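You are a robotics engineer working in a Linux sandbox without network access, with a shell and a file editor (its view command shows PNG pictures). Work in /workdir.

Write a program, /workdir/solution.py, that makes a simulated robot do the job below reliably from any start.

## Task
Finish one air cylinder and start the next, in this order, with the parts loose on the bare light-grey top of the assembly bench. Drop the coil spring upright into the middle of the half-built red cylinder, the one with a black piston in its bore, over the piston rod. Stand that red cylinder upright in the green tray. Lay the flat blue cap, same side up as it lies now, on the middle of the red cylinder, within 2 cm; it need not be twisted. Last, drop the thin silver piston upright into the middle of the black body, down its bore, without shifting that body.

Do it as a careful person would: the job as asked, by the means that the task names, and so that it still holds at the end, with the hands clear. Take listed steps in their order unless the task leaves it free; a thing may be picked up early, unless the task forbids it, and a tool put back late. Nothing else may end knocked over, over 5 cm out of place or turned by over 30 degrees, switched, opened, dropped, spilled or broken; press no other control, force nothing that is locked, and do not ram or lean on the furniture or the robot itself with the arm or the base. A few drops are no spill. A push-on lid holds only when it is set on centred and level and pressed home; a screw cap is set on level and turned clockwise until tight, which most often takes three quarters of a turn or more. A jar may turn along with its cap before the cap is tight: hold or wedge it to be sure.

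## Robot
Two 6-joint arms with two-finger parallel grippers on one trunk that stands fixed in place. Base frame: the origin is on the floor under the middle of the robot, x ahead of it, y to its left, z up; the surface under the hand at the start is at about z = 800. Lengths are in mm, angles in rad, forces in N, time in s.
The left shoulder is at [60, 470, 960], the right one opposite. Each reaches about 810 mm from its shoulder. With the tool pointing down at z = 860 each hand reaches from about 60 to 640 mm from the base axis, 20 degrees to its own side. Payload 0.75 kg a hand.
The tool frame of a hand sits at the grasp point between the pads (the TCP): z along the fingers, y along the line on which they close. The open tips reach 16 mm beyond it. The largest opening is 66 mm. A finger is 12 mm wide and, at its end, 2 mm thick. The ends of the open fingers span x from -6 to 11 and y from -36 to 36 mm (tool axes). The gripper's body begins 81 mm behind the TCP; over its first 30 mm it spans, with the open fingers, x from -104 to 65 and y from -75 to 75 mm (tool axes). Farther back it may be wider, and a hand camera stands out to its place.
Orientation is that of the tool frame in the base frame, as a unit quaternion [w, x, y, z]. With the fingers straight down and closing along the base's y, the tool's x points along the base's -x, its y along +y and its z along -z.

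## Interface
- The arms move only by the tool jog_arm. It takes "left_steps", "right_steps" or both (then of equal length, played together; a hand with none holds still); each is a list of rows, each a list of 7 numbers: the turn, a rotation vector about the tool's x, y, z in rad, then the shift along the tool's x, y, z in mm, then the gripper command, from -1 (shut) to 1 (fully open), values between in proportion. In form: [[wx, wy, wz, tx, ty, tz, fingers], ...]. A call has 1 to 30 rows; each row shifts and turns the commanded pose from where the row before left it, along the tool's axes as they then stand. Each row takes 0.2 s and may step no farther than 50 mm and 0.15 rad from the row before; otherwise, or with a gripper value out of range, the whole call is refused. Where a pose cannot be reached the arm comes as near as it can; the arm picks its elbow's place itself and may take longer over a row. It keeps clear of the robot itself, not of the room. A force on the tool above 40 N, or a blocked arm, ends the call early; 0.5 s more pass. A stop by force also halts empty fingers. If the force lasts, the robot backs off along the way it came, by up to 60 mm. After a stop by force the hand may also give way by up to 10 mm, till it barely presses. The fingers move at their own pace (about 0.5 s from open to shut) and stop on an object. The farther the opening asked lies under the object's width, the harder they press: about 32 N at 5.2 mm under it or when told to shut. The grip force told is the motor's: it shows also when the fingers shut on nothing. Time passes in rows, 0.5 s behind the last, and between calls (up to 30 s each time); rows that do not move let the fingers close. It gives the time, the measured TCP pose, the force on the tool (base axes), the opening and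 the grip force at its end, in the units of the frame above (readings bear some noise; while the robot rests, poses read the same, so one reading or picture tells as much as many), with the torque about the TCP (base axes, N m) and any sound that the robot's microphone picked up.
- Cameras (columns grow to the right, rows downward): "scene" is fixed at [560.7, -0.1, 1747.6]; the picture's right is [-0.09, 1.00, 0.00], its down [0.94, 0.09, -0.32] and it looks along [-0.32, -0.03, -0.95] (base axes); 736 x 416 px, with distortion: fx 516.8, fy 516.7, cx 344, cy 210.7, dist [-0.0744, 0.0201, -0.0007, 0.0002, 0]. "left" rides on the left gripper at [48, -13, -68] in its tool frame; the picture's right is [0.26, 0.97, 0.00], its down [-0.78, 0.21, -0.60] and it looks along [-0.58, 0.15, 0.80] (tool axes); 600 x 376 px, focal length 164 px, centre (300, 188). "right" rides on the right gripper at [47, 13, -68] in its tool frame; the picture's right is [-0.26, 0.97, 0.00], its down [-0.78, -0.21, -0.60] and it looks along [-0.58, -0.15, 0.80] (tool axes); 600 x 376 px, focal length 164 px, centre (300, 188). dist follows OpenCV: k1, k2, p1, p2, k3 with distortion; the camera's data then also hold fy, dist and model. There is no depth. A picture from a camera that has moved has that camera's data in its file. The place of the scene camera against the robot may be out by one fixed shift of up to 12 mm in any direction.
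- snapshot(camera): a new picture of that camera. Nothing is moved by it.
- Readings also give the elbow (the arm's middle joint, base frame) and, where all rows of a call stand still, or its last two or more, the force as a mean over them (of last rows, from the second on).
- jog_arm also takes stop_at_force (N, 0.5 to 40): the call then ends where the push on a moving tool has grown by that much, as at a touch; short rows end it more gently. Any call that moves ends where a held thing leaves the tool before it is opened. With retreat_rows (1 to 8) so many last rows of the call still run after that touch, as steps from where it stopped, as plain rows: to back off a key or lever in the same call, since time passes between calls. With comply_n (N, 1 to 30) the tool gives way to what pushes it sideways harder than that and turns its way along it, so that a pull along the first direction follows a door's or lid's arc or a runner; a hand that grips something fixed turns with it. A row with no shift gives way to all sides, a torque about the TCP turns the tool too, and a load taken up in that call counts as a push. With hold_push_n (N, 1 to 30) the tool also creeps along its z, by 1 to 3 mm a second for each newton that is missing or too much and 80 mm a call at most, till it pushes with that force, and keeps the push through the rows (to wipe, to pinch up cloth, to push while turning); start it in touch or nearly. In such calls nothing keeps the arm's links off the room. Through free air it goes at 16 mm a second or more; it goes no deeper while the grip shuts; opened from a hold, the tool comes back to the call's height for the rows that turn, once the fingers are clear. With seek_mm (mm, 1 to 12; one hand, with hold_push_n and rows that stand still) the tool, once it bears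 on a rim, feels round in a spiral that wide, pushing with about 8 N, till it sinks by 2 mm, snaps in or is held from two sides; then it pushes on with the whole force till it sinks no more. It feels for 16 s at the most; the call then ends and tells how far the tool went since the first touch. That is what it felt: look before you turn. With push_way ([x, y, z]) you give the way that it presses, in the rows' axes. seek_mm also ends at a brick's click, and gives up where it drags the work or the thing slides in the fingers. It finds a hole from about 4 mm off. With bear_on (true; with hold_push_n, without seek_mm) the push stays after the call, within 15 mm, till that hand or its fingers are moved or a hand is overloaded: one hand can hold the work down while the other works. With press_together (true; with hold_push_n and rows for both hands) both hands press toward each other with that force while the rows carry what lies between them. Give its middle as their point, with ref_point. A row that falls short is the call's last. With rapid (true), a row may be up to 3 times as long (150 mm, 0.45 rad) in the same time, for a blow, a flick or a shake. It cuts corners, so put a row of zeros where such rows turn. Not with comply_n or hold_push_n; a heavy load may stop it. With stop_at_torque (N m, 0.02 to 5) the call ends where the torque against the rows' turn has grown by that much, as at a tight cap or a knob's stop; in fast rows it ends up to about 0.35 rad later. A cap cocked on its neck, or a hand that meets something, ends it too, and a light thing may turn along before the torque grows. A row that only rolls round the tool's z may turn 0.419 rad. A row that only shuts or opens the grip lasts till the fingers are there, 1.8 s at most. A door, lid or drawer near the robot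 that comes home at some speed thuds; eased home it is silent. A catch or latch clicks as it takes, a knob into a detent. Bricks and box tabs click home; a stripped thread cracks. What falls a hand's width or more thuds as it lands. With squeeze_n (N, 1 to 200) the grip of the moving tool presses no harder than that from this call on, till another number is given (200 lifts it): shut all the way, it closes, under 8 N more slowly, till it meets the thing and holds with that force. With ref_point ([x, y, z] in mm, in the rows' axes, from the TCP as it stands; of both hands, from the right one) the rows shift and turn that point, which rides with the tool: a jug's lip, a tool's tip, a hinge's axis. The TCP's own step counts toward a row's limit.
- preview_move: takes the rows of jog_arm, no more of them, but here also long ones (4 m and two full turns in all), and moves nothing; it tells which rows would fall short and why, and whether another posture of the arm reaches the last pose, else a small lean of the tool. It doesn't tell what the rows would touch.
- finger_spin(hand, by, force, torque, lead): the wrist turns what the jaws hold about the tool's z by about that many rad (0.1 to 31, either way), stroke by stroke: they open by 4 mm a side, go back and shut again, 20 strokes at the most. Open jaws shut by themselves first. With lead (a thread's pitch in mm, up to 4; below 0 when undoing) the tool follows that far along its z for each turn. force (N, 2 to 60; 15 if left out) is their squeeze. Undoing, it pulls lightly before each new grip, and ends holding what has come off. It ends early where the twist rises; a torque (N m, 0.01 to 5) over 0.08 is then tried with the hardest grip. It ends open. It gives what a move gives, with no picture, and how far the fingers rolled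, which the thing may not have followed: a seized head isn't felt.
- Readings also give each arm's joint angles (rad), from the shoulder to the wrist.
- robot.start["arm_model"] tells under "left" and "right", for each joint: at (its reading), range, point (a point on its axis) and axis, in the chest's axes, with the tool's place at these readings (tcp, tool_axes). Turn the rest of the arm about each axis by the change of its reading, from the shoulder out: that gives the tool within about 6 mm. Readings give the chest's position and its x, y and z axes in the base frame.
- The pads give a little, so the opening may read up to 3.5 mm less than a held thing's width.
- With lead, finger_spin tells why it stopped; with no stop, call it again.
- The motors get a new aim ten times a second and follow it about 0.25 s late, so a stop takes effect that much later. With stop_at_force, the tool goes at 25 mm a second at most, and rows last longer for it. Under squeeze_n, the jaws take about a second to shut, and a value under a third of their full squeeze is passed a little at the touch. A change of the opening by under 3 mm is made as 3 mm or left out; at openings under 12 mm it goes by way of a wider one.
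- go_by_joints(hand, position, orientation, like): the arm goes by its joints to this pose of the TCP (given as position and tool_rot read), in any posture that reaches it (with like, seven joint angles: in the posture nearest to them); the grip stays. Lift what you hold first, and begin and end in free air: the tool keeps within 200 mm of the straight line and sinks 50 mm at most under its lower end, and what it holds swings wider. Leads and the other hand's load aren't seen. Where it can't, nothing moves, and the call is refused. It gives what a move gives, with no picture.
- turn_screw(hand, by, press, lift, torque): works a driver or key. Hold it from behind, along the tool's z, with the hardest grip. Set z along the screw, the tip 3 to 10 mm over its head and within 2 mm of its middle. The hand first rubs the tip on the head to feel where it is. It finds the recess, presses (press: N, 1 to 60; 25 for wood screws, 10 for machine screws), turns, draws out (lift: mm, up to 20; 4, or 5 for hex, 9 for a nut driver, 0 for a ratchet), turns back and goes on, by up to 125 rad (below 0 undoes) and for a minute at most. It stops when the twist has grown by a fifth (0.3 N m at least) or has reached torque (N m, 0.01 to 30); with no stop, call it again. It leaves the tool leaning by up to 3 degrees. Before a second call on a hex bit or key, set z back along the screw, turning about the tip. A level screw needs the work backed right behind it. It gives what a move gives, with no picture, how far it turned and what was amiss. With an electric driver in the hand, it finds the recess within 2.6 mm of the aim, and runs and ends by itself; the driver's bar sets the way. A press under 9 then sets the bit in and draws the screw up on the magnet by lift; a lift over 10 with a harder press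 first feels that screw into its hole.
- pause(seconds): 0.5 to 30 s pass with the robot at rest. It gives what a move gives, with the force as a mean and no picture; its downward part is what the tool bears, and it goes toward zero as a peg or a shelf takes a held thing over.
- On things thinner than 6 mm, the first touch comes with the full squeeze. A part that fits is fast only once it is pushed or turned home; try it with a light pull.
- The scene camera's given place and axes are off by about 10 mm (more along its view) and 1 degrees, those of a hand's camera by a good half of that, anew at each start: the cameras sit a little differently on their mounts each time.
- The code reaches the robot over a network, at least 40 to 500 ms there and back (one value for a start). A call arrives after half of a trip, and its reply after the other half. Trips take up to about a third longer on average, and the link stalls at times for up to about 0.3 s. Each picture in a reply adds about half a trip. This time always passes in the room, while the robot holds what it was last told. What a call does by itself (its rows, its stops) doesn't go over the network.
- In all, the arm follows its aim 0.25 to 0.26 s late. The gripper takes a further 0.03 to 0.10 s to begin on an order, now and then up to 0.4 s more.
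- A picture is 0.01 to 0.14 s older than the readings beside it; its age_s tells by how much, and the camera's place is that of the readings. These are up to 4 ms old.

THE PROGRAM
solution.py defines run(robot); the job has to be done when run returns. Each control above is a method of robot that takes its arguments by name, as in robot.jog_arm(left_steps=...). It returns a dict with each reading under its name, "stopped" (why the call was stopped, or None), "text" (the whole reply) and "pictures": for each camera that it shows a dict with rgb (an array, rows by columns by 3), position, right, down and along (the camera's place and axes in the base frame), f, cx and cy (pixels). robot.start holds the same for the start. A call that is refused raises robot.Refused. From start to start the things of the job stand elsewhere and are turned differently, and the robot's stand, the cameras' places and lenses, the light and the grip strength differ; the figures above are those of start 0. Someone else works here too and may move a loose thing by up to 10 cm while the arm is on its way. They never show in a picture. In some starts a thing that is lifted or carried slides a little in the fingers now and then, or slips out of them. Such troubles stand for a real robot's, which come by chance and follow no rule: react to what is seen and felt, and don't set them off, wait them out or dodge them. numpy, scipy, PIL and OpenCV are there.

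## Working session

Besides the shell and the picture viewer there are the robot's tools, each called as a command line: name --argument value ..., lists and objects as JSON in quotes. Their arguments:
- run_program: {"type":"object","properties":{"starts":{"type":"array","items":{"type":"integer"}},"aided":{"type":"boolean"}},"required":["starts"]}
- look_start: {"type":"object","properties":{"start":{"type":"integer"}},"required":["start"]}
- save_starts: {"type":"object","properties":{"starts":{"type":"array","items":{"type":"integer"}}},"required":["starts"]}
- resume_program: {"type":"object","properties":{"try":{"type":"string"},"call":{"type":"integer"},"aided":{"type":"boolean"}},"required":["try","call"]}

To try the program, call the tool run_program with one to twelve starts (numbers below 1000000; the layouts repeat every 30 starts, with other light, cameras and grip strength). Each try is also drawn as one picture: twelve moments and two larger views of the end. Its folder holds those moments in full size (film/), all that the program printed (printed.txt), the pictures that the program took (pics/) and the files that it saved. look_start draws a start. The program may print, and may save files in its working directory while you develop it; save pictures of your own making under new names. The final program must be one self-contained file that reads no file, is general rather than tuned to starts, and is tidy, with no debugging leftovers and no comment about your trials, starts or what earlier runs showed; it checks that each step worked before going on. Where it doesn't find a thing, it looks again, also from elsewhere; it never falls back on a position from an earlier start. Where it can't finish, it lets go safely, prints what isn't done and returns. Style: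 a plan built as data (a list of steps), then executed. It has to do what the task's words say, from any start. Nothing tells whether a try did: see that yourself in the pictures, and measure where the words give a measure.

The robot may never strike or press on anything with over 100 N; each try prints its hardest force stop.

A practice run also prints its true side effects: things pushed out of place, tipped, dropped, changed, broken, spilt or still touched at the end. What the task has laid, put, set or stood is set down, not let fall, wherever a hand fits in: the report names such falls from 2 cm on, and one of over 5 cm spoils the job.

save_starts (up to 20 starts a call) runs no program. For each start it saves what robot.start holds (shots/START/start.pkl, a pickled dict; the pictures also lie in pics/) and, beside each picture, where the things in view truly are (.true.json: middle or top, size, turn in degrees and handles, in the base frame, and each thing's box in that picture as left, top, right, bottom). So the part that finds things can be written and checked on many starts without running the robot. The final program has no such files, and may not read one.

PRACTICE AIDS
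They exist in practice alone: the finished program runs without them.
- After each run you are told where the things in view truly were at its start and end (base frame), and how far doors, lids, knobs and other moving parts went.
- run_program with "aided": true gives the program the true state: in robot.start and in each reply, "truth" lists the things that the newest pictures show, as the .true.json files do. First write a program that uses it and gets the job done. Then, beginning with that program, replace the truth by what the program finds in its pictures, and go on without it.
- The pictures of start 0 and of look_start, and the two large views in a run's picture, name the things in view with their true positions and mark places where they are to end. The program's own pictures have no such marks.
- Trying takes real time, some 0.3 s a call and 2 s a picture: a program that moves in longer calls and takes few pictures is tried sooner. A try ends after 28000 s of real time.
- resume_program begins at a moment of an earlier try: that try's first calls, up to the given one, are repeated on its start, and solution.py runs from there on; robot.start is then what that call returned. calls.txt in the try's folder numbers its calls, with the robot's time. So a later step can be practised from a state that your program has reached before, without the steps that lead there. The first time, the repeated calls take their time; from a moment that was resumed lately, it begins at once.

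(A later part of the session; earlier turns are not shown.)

View /workdir/dev/a.png

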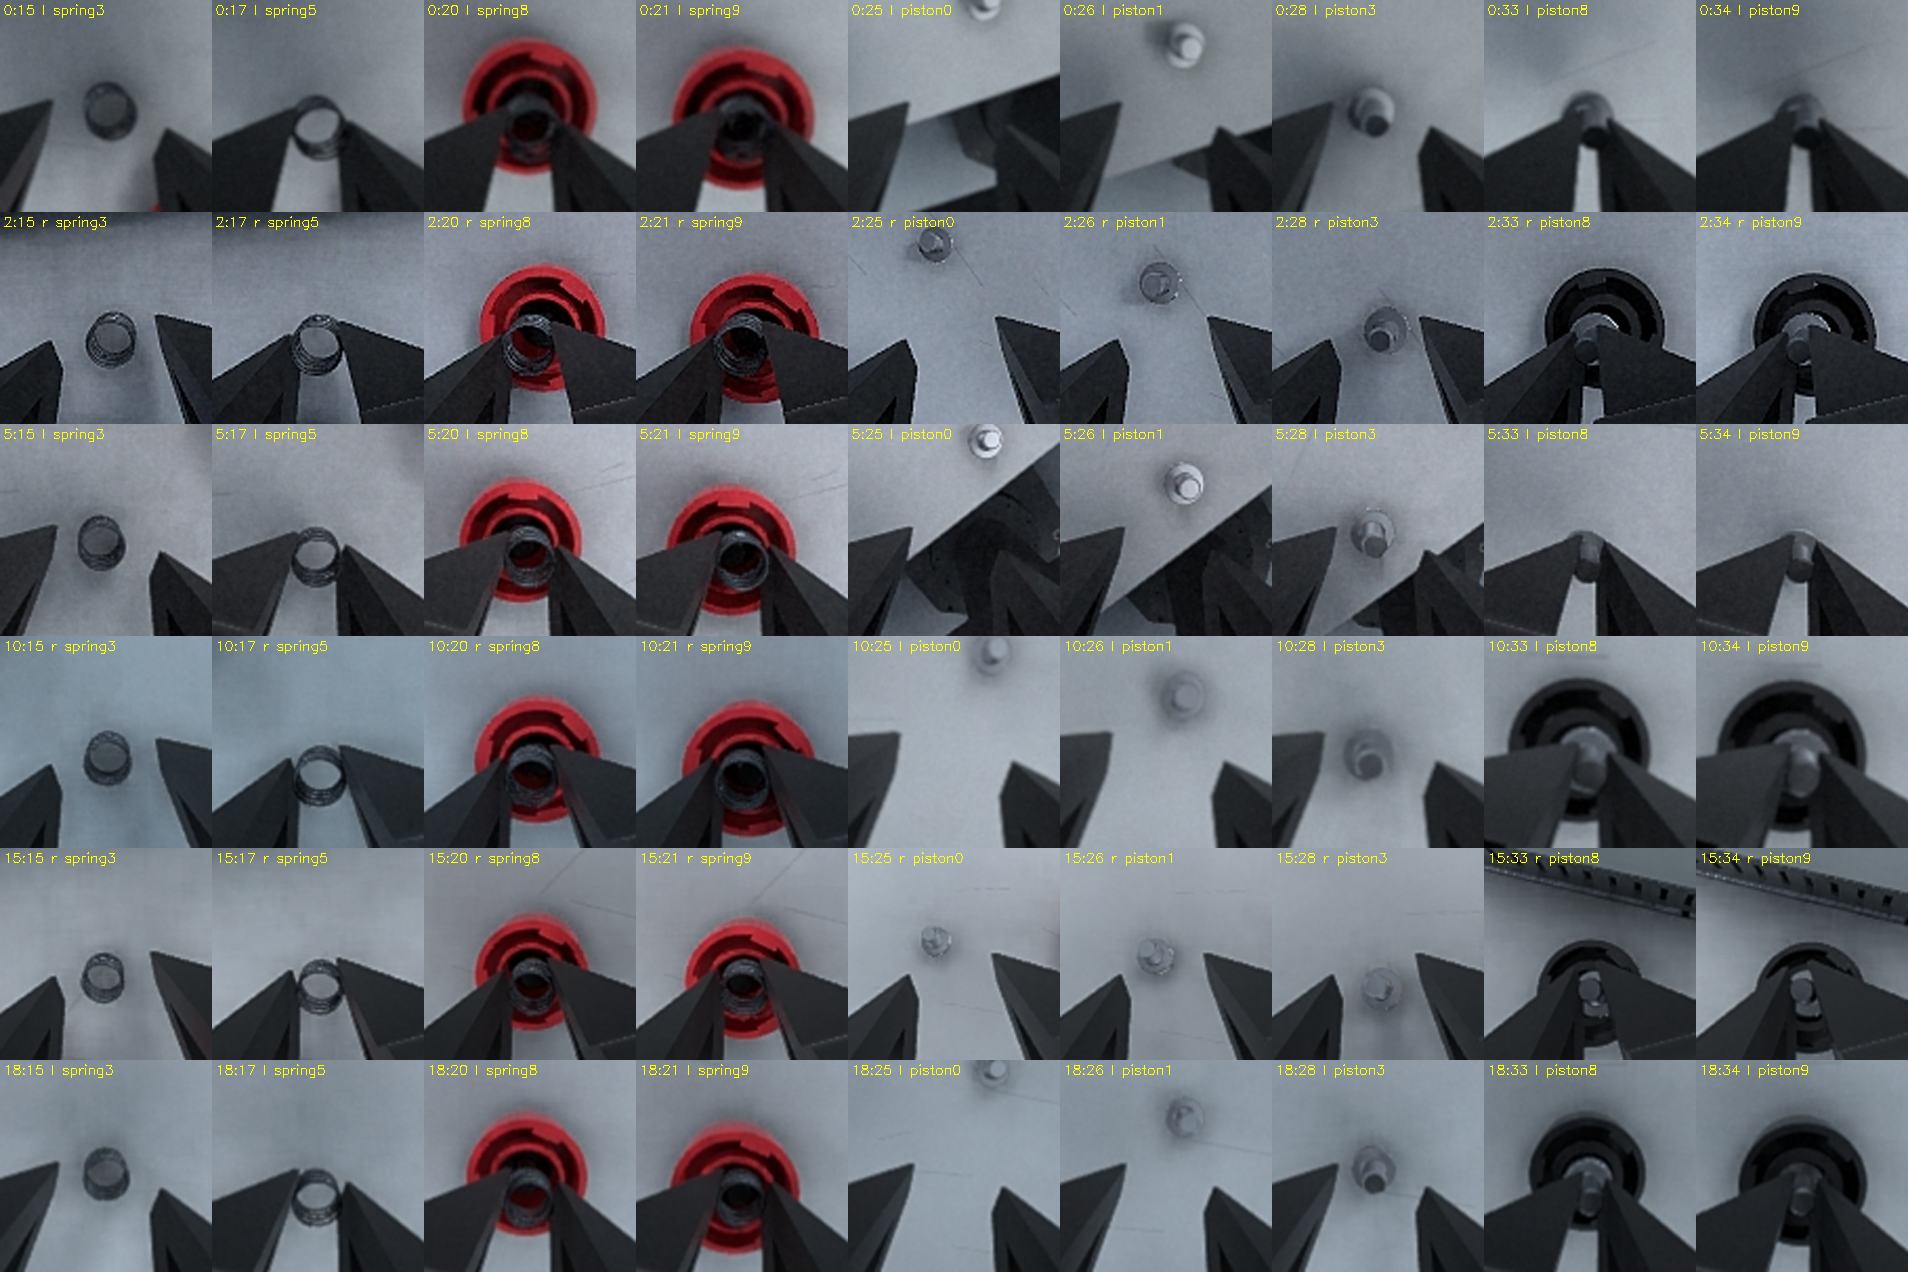

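```bash
cd /workdir/dev; ls -la . src; wc -l src/*.py *.py; cat src/a_head.py src/b_arm.py
```

```text
.:
total 20888
drwxr-xr-x 3 agent agent    4096 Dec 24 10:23 .
drwxr-xr-x 7 agent agent    4096 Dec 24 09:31 ..
-rw-r--r-- 1 agent agent  764334 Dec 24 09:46 D.pkl
-rw-r--r-- 1 agent agent 2739003 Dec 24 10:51 a.png
-rw-r--r-- 1 agent agent    4153 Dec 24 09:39 arm.py
-rw-r--r-- 1 agent agent    2197 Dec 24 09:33 base.py
-rw-r--r-- 1 agent agent    1675 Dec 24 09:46 cal.py
-rw-r--r-- 1 agent agent     565 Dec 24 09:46 d1.py
-rw-r--r-- 1 agent agent     514 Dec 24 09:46 d2.py
-rw-r--r-- 1 agent agent     818 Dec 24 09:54 d3.py
-rw-r--r-- 1 agent agent     821 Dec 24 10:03 d4.py
-rw-r--r-- 1 agent agent    1047 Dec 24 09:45 dims.py
-rw-r--r-- 1 agent agent    2333 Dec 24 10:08 f1.py
-rw-r--r-- 1 agent agent    3641 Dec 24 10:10 f2.py
-rw-r--r-- 1 agent agent     199 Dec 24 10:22 gaps.py
-rw-r--r-- 1 agent agent    2212 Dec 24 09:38 geo.py
-rw-r--r-- 1 agent agent    1000 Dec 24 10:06 hook.py
-rw-r--r-- 1 agent agent    1427 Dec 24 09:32 k1.py
-rw-r--r-- 1 agent agent     461 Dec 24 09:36 k2.py
-rw-r--r-- 1 agent agent     630 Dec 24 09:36 kin.py
-rw-r--r-- 1 agent agent    2294 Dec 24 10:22 load.py
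-rw-r--r-- 1 agent agent 3443250 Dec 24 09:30 m0.png
-rw-r--r-- 1 agent agent 3467686 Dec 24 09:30 m1.png
-rw-r--r-- 1 agent agent 3716163 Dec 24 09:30 m2.png
-rw-r--r-- 1 agent agent 3457805 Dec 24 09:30 m3.png
-rw-r--r-- 1 agent agent 3617331 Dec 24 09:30 m4.png
-rw-r--r-- 1 agent agent     642 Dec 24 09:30 mont.py
-rw-r--r-- 1 agent agent     936 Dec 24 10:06 p1.py
-rw-r--r-- 1 agent agent    4910 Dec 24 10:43 p2.py
-rw-r--r-- 1 agent agent    2308 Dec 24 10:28 p3.py
-rw-r--r-- 1 agent agent    1348 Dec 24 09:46 plot.py
-rw-r--r-- 1 agent agent    1178 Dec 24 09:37 reach.py
-rw-r--r-- 1 agent agent    4497 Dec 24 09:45 rings.py
-rw-r--r-- 1 agent agent     545 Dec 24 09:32 show.py
-rw-r--r-- 1 agent agent     846 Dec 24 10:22 sn.py
-rw-r--r-- 1 agent agent     542 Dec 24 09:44 snaps.py
drwxr-xr-x 2 agent agent    4096 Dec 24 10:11 src
-rw-r--r-- 1 agent agent     893 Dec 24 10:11 t1.py
-rw-r--r-- 1 agent agent     751 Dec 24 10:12 t2.py
-rw-r--r-- 1 agent agent     928 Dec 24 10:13 t3.py
-rw-r--r-- 1 agent agent     368 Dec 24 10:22 t4.py
-rw-r--r-- 1 agent agent    1105 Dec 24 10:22 t5.py
-rw-r--r-- 1 agent agent     348 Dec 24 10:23 t6.py
-rw-r--r-- 1 agent agent     860 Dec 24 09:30 tab.py
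-rw-r--r-- 1 agent agent     595 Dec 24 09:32 zoom.py

src:
total 44
drwxr-xr-x 2 agent agent  4096 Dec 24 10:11 .
drwxr-xr-x 3 agent agent  4096 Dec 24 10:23 ..
-rw-r--r-- 1 agent agent   882 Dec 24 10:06 a_head.py
-rw-r--r-- 1 agent agent 10027 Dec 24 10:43 b_arm.py
-rw-r--r-- 1 agent agent  7567 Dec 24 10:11 c_vision.py
-rw-r--r-- 1 agent agent  3500 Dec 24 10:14 d_find.py
-rw-r--r-- 1 agent agent  4818 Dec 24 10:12 e_world.py
   35 src/a_head.py
  199 src/b_arm.py
  146 src/c_vision.py
   62 src/d_find.py
   98 src/e_world.py
   88 arm.py
   45 base.py
   28 cal.py
   16 d1.py
   11 d2.py
   14 d3.py
   15 d4.py
   16 dims.py
   38 f1.py
   63 f2.py
    5 gaps.py
   38 geo.py
   27 hook.py
   29 k1.py
    7 k2.py
   18 kin.py
   44 load.py
   17 mont.py
   17 p1.py
   73 p2.py
   41 p3.py
   19 plot.py
   23 reach.py
   82 rings.py
   14 show.py
   14 sn.py
   11 snaps.py
   17 t1.py
   17 t2.py
   16 t3.py
    6 t4.py
   16 t5.py
    8 t6.py
   10 tab.py
   15 zoom.py
 1458 total
"""Finish one air cylinder and start the next."""
from collections import namedtuple

import cv2
import numpy as np
from scipy import ndimage
from scipy.optimize import least_squares
from scipy.spatial.transform import Rotation

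BENCH = 800.0
UP = np.array([0.0, 0.0, 1.0])


class Trouble(Exception):
    """An attempt went wrong; the step may be tried again."""


def turn_z(angle):
    c, s, zero = np.cos(angle), np.sin(angle), np.zeros_like(angle)
    return np.stack([c, -s, zero, s, c, zero, zero, zero, zero + 1], -1).reshape(np.shape(angle) + (3, 3))


def turn_y(angle):
    c, s, zero = np.cos(angle), np.sin(angle), np.zeros_like(angle)
    return np.stack([c, zero, s, zero, zero + 1, zero, -s, zero, c], -1).reshape(np.shape(angle) + (3, 3))


def length(v):
    return np.linalg.norm(v, axis=-1)


def unit(v):
    return v / np.maximum(length(v), 1e-9)[..., None]


# ---------------------------------------------------------------- the arms

UPPER_ARM = np.array([59.55, 0.0, 300.0])
FOREARM = 300.0
HAND = 199.8                              # wrist to TCP
TIP = np.array([2.5, 0.0, 16.0])          # middle between the finger ends, tool frame
REACH = 590.0                             # shoulder to wrist, short of a straight elbow
FULL_OPENING = 66.0

# What is calibrated for each arm: joint zeros, shift and twist of the hand, sag of the pitch joints.
ZEROS, SHIFT, TWIST, SAG = slice(0, 6), slice(6, 9), slice(9, 12), slice(12, 15)
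ERROR_SPREAD = np.array([0.012] * 3 + [0.04] * 3 + [1.0] * 3 + [0.007] * 3 + [0.015] * 3)


class Arm:
    """One arm. A pose is (x, y, z, turn, lean): the place of the fingertips, the heading of the
    camera's side of the hand against the line from the shoulder, and the fingers' lean that way."""

    def __init__(self, robot, side):
        self.robot, self.side = robot, side
        self.sign = s = -1.0 if side == "left" else 1.0
        self.shoulder = np.array([60.0, -470.0 * s, 960.0])
        self.errors = np.zeros(len(ERROR_SPREAD))
        self.opening = FULL_OPENING
        self.read(robot.start)
        tcp, axes = self.forward(self.joints)
        self.given_mount = (axes.T @ (robot.start["pictures"][side]["position"] - tcp),
                            np.array([[-0.2563 * s, 0.9666, 0.0], [-0.7758, -0.2057 * s, -0.5966],
                                      [-0.5767, -0.1529 * s, 0.8026]]).T)
        self.mount_error = np.zeros(6)
        self.aim = None
        self.swing = 0.0                  # the way in which the waist's friction is taken up

    def forward(self, q):
        """TCP and tool axes at the joint angles q (one set or many)."""
        q = np.moveaxis(q, -1, 0)
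        upper = turn_z(self.sign * q[0]) @ turn_y(q[1])
        fore = upper @ turn_y(q[2])
        axes = fore @ turn_z(self.sign * q[3]) @ turn_y(q[4]) @ turn_z(self.sign * q[5])
        return self.shoulder + upper @ UPPER_ARM + FOREARM * fore[..., 2] + HAND * axes[..., 2], axes

    def inverse(self, tcp, axes):
        """Joint angles for a TCP pose, elbow up."""
        wrist = tcp - HAND * axes[:, 2] - self.shoulder
        a, b, c = length(UPPER_ARM), FOREARM, min(length(wrist), 603.0)
        bend = np.arctan2(UPPER_ARM[0], UPPER_ARM[2])
        waist = np.arctan2(wrist[1], wrist[0])
        shoulder = np.arctan2(length(wrist[:2]), wrist[2]) - np.arccos((a * a + c * c - b * b) / (2 * a * c)) - bend
        elbow = np.pi - np.arccos((a * a + b * b - c * c) / (2 * a * b)) + bend
        m = (turn_z(waist) @ turn_y(shoulder + elbow)).T @ axes
        return np.array([self.sign * waist, shoulder, elbow, self.sign * np.arctan2(m[1, 2], m[0, 2]),
                         np.arccos(np.clip(m[2, 2], -1, 1)), self.sign * np.arctan2(m[2, 1], -m[2, 0])])

    def misreading(self, q, errors):
        """True joint angles minus the read ones."""
        out = length((self.forward(q)[0] - self.shoulder)[..., :2])
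        pitch = q[..., 1] + q[..., 2]
        load = np.stack([out / 500 - 1, np.sin(pitch) - 1, np.sin(pitch + q[..., 4]) - 0.4], -1)
        offset = np.zeros_like(q) + errors[ZEROS]
        offset[..., [1, 2, 4]] += errors[SAG] * load
        return offset

    def tool(self, q=None, errors=None):
        """True place of the fingertips and true tool axes at the read joint angles."""
        q = self.joints if q is None else q
        errors = self.errors if errors is None else errors
        tcp, axes = self.forward(q + self.misreading(q, errors))
        return tcp + axes @ (TIP + errors[SHIFT]), axes @ Rotation.from_rotvec(errors[TWIST]).as_matrix()

    def mount(self, error=None):
        """Place and axes of the hand's camera, seen from the fingertips in tool axes."""
        error = self.mount_error if error is None else error
        place, axes = self.given_mount
        return place + error[:3] - TIP, axes @ Rotation.from_rotvec(error[3:]).as_matrix()

    def camera(self, q, errors=None):
        tip, axes = self.tool(q, errors)
        place, turn = self.mount()
        return tip + axes @ place, axes @ turn

    def bearing(self, point):
        return np.arctan2(point[1] - self.shoulder[1], point[0] - self.shoulder[0])

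    def axes_at(self, pose):
        return turn_z(self.bearing(pose) - self.sign * pose[3]) @ turn_y(-pose[4]) @ np.diag([1.0, -1.0, -1.0])

    def wrist_at(self, pose):
        """The wrist's place, seen from the shoulder."""
        return pose[:3] - self.axes_at(pose) @ (TIP + [0, 0, HAND]) - self.shoulder

    def within_reach(self, pose):
        """The pose, drawn in level toward the shoulder where it lies too far out."""
        wrist = self.wrist_at(pose)
        excess = length(wrist[:2]) - np.sqrt(max(REACH ** 2 - wrist[2] ** 2, 0.0))
        return np.r_[pose[:2] - max(excess, 0.0) * unit(wrist[:2]), pose[2:]]

    def joints_for(self, pose):
        """What the joints read when the hand truly has this pose."""
        axes = self.axes_at(pose) @ Rotation.from_rotvec(-self.errors[TWIST]).as_matrix()
        true = self.inverse(pose[:3] - axes @ (TIP + self.errors[SHIFT]), axes)
        return true - self.misreading(true - self.errors[ZEROS], self.errors)

    @property
    def pose(self):
        tip, axes = self.tool()
        heading = np.arctan2(axes[0, 1], -axes[1, 1])
        turn = self.sign * (self.bearing(tip) - heading) % (2 * np.pi)
        return np.r_[tip, turn, np.arcsin(axes[2, 0])]

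    def read(self, reply):
        w, x, y, z = reply[self.side + "_tool_rot"]
        self.joints = self.inverse(np.array(reply[self.side + "_position"]), Rotation.from_quat([x, y, z, w]).as_matrix())
        self.width = reply[self.side + "_gripper_width"]

    def lag(self, q, motion):
        """How far weight and friction keep the joints from their aim while they move like that."""
        out = length((self.forward(q)[0] - self.shoulder)[:2]) / 485
        weight = np.array([0, 22 * out, 8, 0, -2, 0])
        friction = np.array([2.5, 17 * out, 7.5, 3, 4, 3.5])
        return (weight - friction * np.tanh(motion / 0.001)) / 1000

    def take_aim(self):
        """Make the commanded pose, which rows count from, a known one."""
        self.aim = tcp, axes = self.forward(self.joints - self.lag(self.joints, 0.0))
        x, y, z, w = Rotation.from_matrix(axes).as_quat().tolist()
        self.read(self.robot.go_by_joints(hand=self.side, position=tcp.tolist(), orientation=[w, x, y, z]))

    def send(self, aims, **options):
        """Play a list of commanded TCP poses."""
        rows = []
        tcp, axes = self.aim
        for goal, goal_axes in aims:
            turn = Rotation.from_matrix(axes.T @ goal_axes).as_rotvec()
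            count = int(max(length(goal - tcp) / 49, length(turn) / 0.148)) + 1
            shift = (goal - tcp) / count
            for _ in range(count):
                rows.append(np.r_[turn / count, axes.T @ shift, 2 * self.opening / FULL_OPENING - 1].tolist())
                tcp, axes = tcp + shift, axes @ Rotation.from_rotvec(turn / count).as_matrix()
        self.aim = None
        for first in range(0, len(rows), 30):
            reply = self.robot.jog_arm(**{self.side + "_steps": rows[first:first + 30]}, **options)
            self.read(reply)
            if reply["stopped"] or "out of reach" in reply["text"]:
                raise Trouble(f"the {self.side} arm stopped: {reply['stopped'] or 'out of reach'}")
        self.aim = tcp, axes

    def travel(self, *poses, step=35.0, sinking=False):
        """Go through the poses along straight lines, leading the joints by their lag.

        Ends at rest, or with the joints set to go on sinking."""
        if self.aim is None:
            self.take_aim()
        path = [self.pose]
        for pose in poses:
            start, change = path[-1], np.asarray(pose, float) - path[-1]
            count = int(max(length(change[:3]) / step, length(change[3:]) / 0.12)) + 1
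            path += [start + change * k / count for k in range(1, count + 1)]
        joints = np.array([self.joints] + [self.joints_for(self.within_reach(pose)) for pose in path[1:]])
        motion = np.diff(joints, axis=0)
        aims = [q - self.lag(q, m) for q, m in zip(joints, [motion[0], *motion])]
        aims += [aims[-1], joints[-1] - self.lag(joints[-1], sinking * np.array([0, 1, 1, 0, -1, 0]))]
        self.swing = 0.0
        self.send([self.forward(q) for q in aims])

    def lower(self, goal, pace=1.0):
        """Sink the fingertips to the goal in short steps that also work off the sideways error.

        The steps stay steep, so that no pitch joint has to reverse through its friction. Ends early
        where the hand comes to rest on something. Returns what is left to go."""
        outward = turn_z(self.bearing(goal))
        give = 0.013 * length((goal - self.shoulder)[:2])
        slack = np.inf
        while True:
            gap = outward.T @ (goal - self.tool()[0])
            note("gap", gap)
            behind = -gap[2] - self.aim[0][2]
            slack = min(slack, behind)
            if gap[2] > -0.4 or behind > slack + give:
                return outward @ gap
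            down = np.clip(-gap[2], 0.7, pace)
            across = 0.7 * gap[1] * (abs(gap[1]) > 0.2)
            if abs(gap[1]) > 0.35:
                across += 0.65 * (np.sign(across) - self.swing)
                self.swing = np.sign(across)
            out = np.clip(0.7 * gap[0] + 0.03 * max(-gap[2] - 3, 0), -0.4 * down, 0.12 * down + 0.4 * max(gap[0] - 0.7, 0))
            self.send([(self.aim[0] + outward @ [out, across, -down], self.aim[1])])

    def set_opening(self, opening, **options):
        if self.aim is None:
            self.take_aim()
        self.opening = float(np.clip(opening, 0.0, FULL_OPENING))
        self.send([self.aim], **options)

    def rise(self, height):
        pose = self.pose
        if pose[2] < height - 5:
            self.travel(np.r_[pose[:2], height, pose[3:]], step=20.0)
```

```bash
cd /workdir/dev; cat src/c_vision.py src/d_find.py
```

```text
# ---------------------------------------------------------------- pictures

def sample(image, pixels, order=1, outside=0.0):
    return ndimage.map_coordinates(image, [pixels[..., 1], pixels[..., 0]], order=order, cval=outside)


class Lens:
    """A pinhole camera at a place, with its right, down and forward axes as columns."""

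    def __init__(self, picture, place, axes):
        self.f, self.centre = picture["f"], np.array([picture["cx"], picture["cy"]]) - 0.5
        self.place, self.axes = place, axes

    def pixels(self, points):
        seen = (points - self.place) @ self.axes
        return self.f * seen[..., :2] / np.maximum(seen[..., 2:], 1.0) + self.centre

    def rays(self, pixels):
        flat = (np.asarray(pixels) - self.centre) / self.f
        return unit(np.concatenate([flat, np.ones_like(flat[..., :1])], -1) @ self.axes.T)

    def on_level(self, pixels, height):
        rays = self.rays(pixels)
        return self.place + rays * (height - self.place[2]) / np.minimum(rays[..., 2:], -0.01)

    def edges(self, points, along, outward):
        """Pixels of points on edges, and the edges' outward normals in the picture."""
        pixels = self.pixels(points)
        normals = unit(self.pixels(points + 0.1 * along) - pixels)[..., ::-1] * [1, -1]
        side = np.sum(normals * (self.pixels(points + 0.1 * outward) - pixels), -1)
        return pixels, normals * np.sign(side)[..., None]


def find_edges(image, hidden, pixels, normals, span):
    """The steepest rise of brightness along each normal: its pixel, and whether it is in view and is an edge."""
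    steps = np.arange(-span - 1, span + 1.01, 0.25)
    lines = pixels[:, None] + steps[:, None] * normals[:, None]
    visible = sample(hidden, lines, 0, 1).max(1) == 0
    profile = sample(image, lines)
    slope = 4 * ndimage.gaussian_filter1d(profile, 2.5, order=1, mode="nearest")
    rows, peak = np.arange(len(pixels)), slope[:, 4:-4].argmax(1) + 4
    before, at, after = (slope[rows, peak + k] for k in (-1, 0, 1))
    found = visible & (at > before) & (at >= after) & (at > 0.12 * profile[rows, peak] + 0.002)
    offset = steps[peak] + np.clip(0.125 * (before - after) / (before - 2 * at + after - 1e-9), -0.25, 0.25)
    return pixels + offset[:, None] * normals, visible, found


def fit_outline(image, hidden, outline, start, spread, spans):
    """Adjust a dark shape till its outline lies on the picture's edges.

    outline(values) gives the outline's pixels and outward normals. Returns the values, the share
    of the outline that is in view, and the share of that which lies on an edge."""
    values = np.array(start, float)
    prior = np.diag(1.0 / np.square(spread))
    for span in spans:
        pixels, normals = outline(values)
        edges, visible, found = find_edges(image, hidden, pixels, normals, span)
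        slope = np.stack([np.sum((outline(values + d)[0] - pixels) * normals, 1) for d in 1e-5 * np.eye(len(values))], 1) / 1e-5
        gap, move = np.sum((edges - pixels) * normals, 1), np.zeros(len(values))
        for scale in (span, span / 2, span / 4, span / 4):
            weighted = slope.T * found / (1 + ((gap - slope @ move) / scale) ** 2)
            move = np.linalg.solve(weighted @ slope + prior, weighted @ gap + prior @ (start - values))
        values += move
    matched = found & (np.abs(gap - slope @ move) < 0.7)
    return values, visible.mean(), matched.sum() / max(visible.sum(), 1)


def drum_outline(lens, top, radius, depth, count=72):
    """Outline of an upright drum with the middle of its top face at the given place."""
    toward = lens.place - top
    half = np.arccos(min(radius / max(length(toward[:2]), 1e-6), 1.0))
    angles = np.linspace(-np.pi, np.pi, count, endpoint=False) + np.pi / count
    outward = turn_z(angles + np.arctan2(toward[1], toward[0]))[..., 0]
    points = top + radius * outward - depth * np.outer(np.abs(angles) < half, UP)
    return lens.edges(points, np.cross(UP, outward), outward)


# A finger, seen from the middle of its end (y outward): its edges that show against the bench,
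# as (from, to, outward), and the corners of two blocks that cover all of it.
FINGER_EDGES = (((-3.5, 0, 0), (3.5, 0, 0), (0, -1, 1)),
                ((-6.26, 0.38, -4), (-18.5, 3.76, -40), (-1, -1, 0)),
                ((5.57, 3.53, -3), (10.4, 12.7, -25), (1, 0, 1)))
FINGER_BLOCKS = ([(-5, 0, 0), (5, 0, 0), (-5, 2.3, 0), (5, 2.3, 0), (17.5, 5, -57), (17.5, 26, -57), (-29, 6, -70), (-29, 26, -70)],
                 [(x, y, z) for y in (4, 27) for x, z in ((18, -55), (27, -63), (30, -70), (29, -77), (18, -88), (-25, -88), (-25, -60))])


def finger_outline(lens, width):
    share = np.linspace(0, 1, 14)[:, None]
    rows = []
    for side in (-1, 1):
        for edge in FINGER_EDGES:
            start, end, outward = np.array(edge) * [1, side, 1]
            rows.append(np.broadcast_arrays(start + share * (end - start) + [0, side * width / 2, 0], unit(end - start), outward))
    return lens.edges(*np.concatenate(rows, 1))


class View:
    """A picture of a hand's camera, with the state of the arm that took it."""

    def __init__(self, arm, picture):
        self.arm, self.picture, self.width = arm, picture, arm.width
        self.rgb = picture["rgb"].astype(np.float32) / 255
        place, turn = arm.given_mount
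        axes = np.array([picture["right"], picture["down"], picture["along"]]).T @ turn.T
        self.joints = arm.inverse(picture["position"] - axes @ place, axes)

    def lens(self):
        return Lens(self.picture, *self.arm.camera(self.joints))

    def fingers(self, margin=2):
        """Mask of the pixels that the fingers cover."""
        lens, mask = Lens(self.picture, *self.arm.mount()), np.zeros(self.rgb.shape[:2], np.uint8)
        for side in (-1, 1):
            for block in FINGER_BLOCKS:
                corners = lens.pixels((np.array(block) + [0, self.width / 2, 0]) * [1, side, 1])
                cv2.fillConvexPoly(mask, cv2.convexHull(np.rint(corners).astype(np.int32)), 1)
        mask[-45:] = 1
        return cv2.dilate(mask, cv2.getStructuringElement(cv2.MORPH_ELLIPSE, (2 * margin + 1,) * 2))

    def coloured(self, name):
        r, g, b = np.moveaxis(cv2.blur(self.rgb, (3, 3)), -1, 0)
        if name == "red":
            return (r > 1.5 * g) & (r > 1.3 * b) & (r > 0.15)
        if name == "cap":
            return (b > 2.0 * r) & (b > 1.35 * g) & (b > 0.25)
        if name == "tray":
            return (g > 1.2 * r) & (g > 1.08 * b) & (g > 0.12)
        return np.maximum(r, b) < 0.55 * np.percentile(g[:160], 75)


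def calibrate_mount(views):
    """Find where the camera truly sits on the hand, from the open fingers. Tells whether it did."""
    arm, picture, width = views[0].arm, views[0].picture, views[0].width
    grey = np.max([view.rgb.mean(2) for view in views], 0)
    smooth = np.clip(cv2.GaussianBlur(grey, (0, 0), 1.5), 0.2, 0.45)
    place, axes = arm.mount(np.zeros(6))
    shifts = np.stack(np.meshgrid(*[np.arange(-21, 21.1, 1.5)] * 3), -1).reshape(-1, 1, 3)
    pixels, normals = finger_outline(Lens(picture, place + shifts, axes), width)
    best = (sample(smooth, pixels + 2 * normals, 0) - sample(smooth, pixels - 2 * normals, 0)).sum(1).argmax()
    arm.mount_error, _, matched = fit_outline(
        grey ** 2.2, np.zeros(grey.shape, np.uint8), lambda error: finger_outline(Lens(picture, *arm.mount(error)), width),
        np.r_[shifts[best, 0], 0, 0, 0], [20.0] * 3 + [0.02] * 3, (4, 2, 1.5))
    note("mount", arm.side, arm.mount_error, matched)
    return matched > 0.75


# ---------------------------------------------------------------- finding the parts

Drum = namedtuple("Drum", "height depth channel")
DRUMS = {"red": Drum(25.0, 25.0, 1), "black": Drum(22.0, 22.0, 1), "cap": Drum(8.0, 3.0, 0)}
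DRUM_RADIUS = 20.0
ZONE = np.array([[180.0, -640.0], [680.0, 520.0]])     # the part of the bench that is searched


def in_zone(point):
    return np.all((point[..., :2] > ZONE[0]) & (point[..., :2] < ZONE[1]), -1)


def fit_drum(view, name, top, hidden, spread, spans=(6, 3, 1.5, 1.5)):
    """Fit a round part near the given place: its top, the share in view, the share that matches."""
    lens, drum = view.lens(), DRUMS[name]
    top, visible, matched = fit_outline(view.rgb[..., drum.channel] ** 2.2, hidden,
                                        lambda place: drum_outline(lens, place, DRUM_RADIUS, drum.depth), top, spread, spans)
    pixels, normals = drum_outline(lens, top, DRUM_RADIUS, drum.depth)
    free = sample(hidden, pixels, 0, 1) == 0
    inside = sample(view.coloured(name), pixels - 2.5 * normals, 0)[free].sum()
    amid_red = sample(view.coloured("red"), pixels + 2.5 * normals, 0)[free].sum() if name == "black" else 0
    return top, visible, matched if inside - amid_red > 0.65 * free.sum() else 0.0


def find_drums(view, name, floor=BENCH):
    """Tops of all things in the picture that have this part's colour, shape and size."""
    lens, hidden, drum = view.lens(), view.fingers(), DRUMS[name]
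    mask = cv2.morphologyEx((view.coloured(name) & (hidden == 0)).astype(np.uint8), cv2.MORPH_CLOSE, np.ones((3, 3)))
    found = []
    for contour in cv2.findContours(mask, cv2.RETR_EXTERNAL, cv2.CHAIN_APPROX_SIMPLE)[0]:
        blob = cv2.moments(cv2.convexHull(contour))
        if blob["m00"] < 80:
            continue
        middle = lens.on_level([blob["m10"] / blob["m00"], blob["m01"] / blob["m00"]], floor + drum.height - drum.depth / 2)
        top = middle + UP * drum.depth / 2
        area = cv2.contourArea(drum_outline(lens, top, DRUM_RADIUS, drum.depth)[0].astype(np.float32))
        if not (in_zone(top) and 0.55 * area < blob["m00"] < 1.7 * area):
            continue
        fitted, visible, matched = fit_drum(view, name, top, hidden, spread=(100, 100, 100))
        if visible > 0.65 and matched > 0.8 and length(fitted - top) < 0.22 * length(top - lens.place):
            found.append(fitted)
    return found


def top_view(view, image, xs, ys, height):
    """The image as seen from above on a level plane; NaN where the picture does not show it."""
    pixels = view.lens().pixels(np.stack(np.meshgrid(xs, ys, [height], indexing="ij"), -1)[:, :, 0])
    return np.where(sample(view.fingers(4), pixels, 0, 1) == 0, sample(image.astype(np.float32), pixels), np.nan)


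def find_bench_edge(view, axis, way):
    """Where the plain top ends, going along an axis from the middle of the robot's workplace."""
    middle = np.array([420.0, 0.0])
    lines = [middle[k] + (way * np.arange(0, 620, 2.0) if k == axis else np.arange(-100, 101, 4.0)) for k in (0, 1)]
    strip = np.ma.masked_invalid(np.moveaxis(top_view(view, view.rgb[..., 0], *lines, BENCH), axis, 0))
    profile = np.where(strip.count(1) >= 25, np.log(np.ma.median(strip, 1).filled(1) + 0.02), np.nan)
    steps = np.flatnonzero(np.abs(profile[4:] - profile[:-4]) > 0.07)
    if len(steps) and np.isfinite(profile[:steps[0]]).sum() > 20 and np.isfinite(profile[steps[0] - 20:steps[0]]).all():
        return lines[axis][steps[0] + 4]
    return None
```

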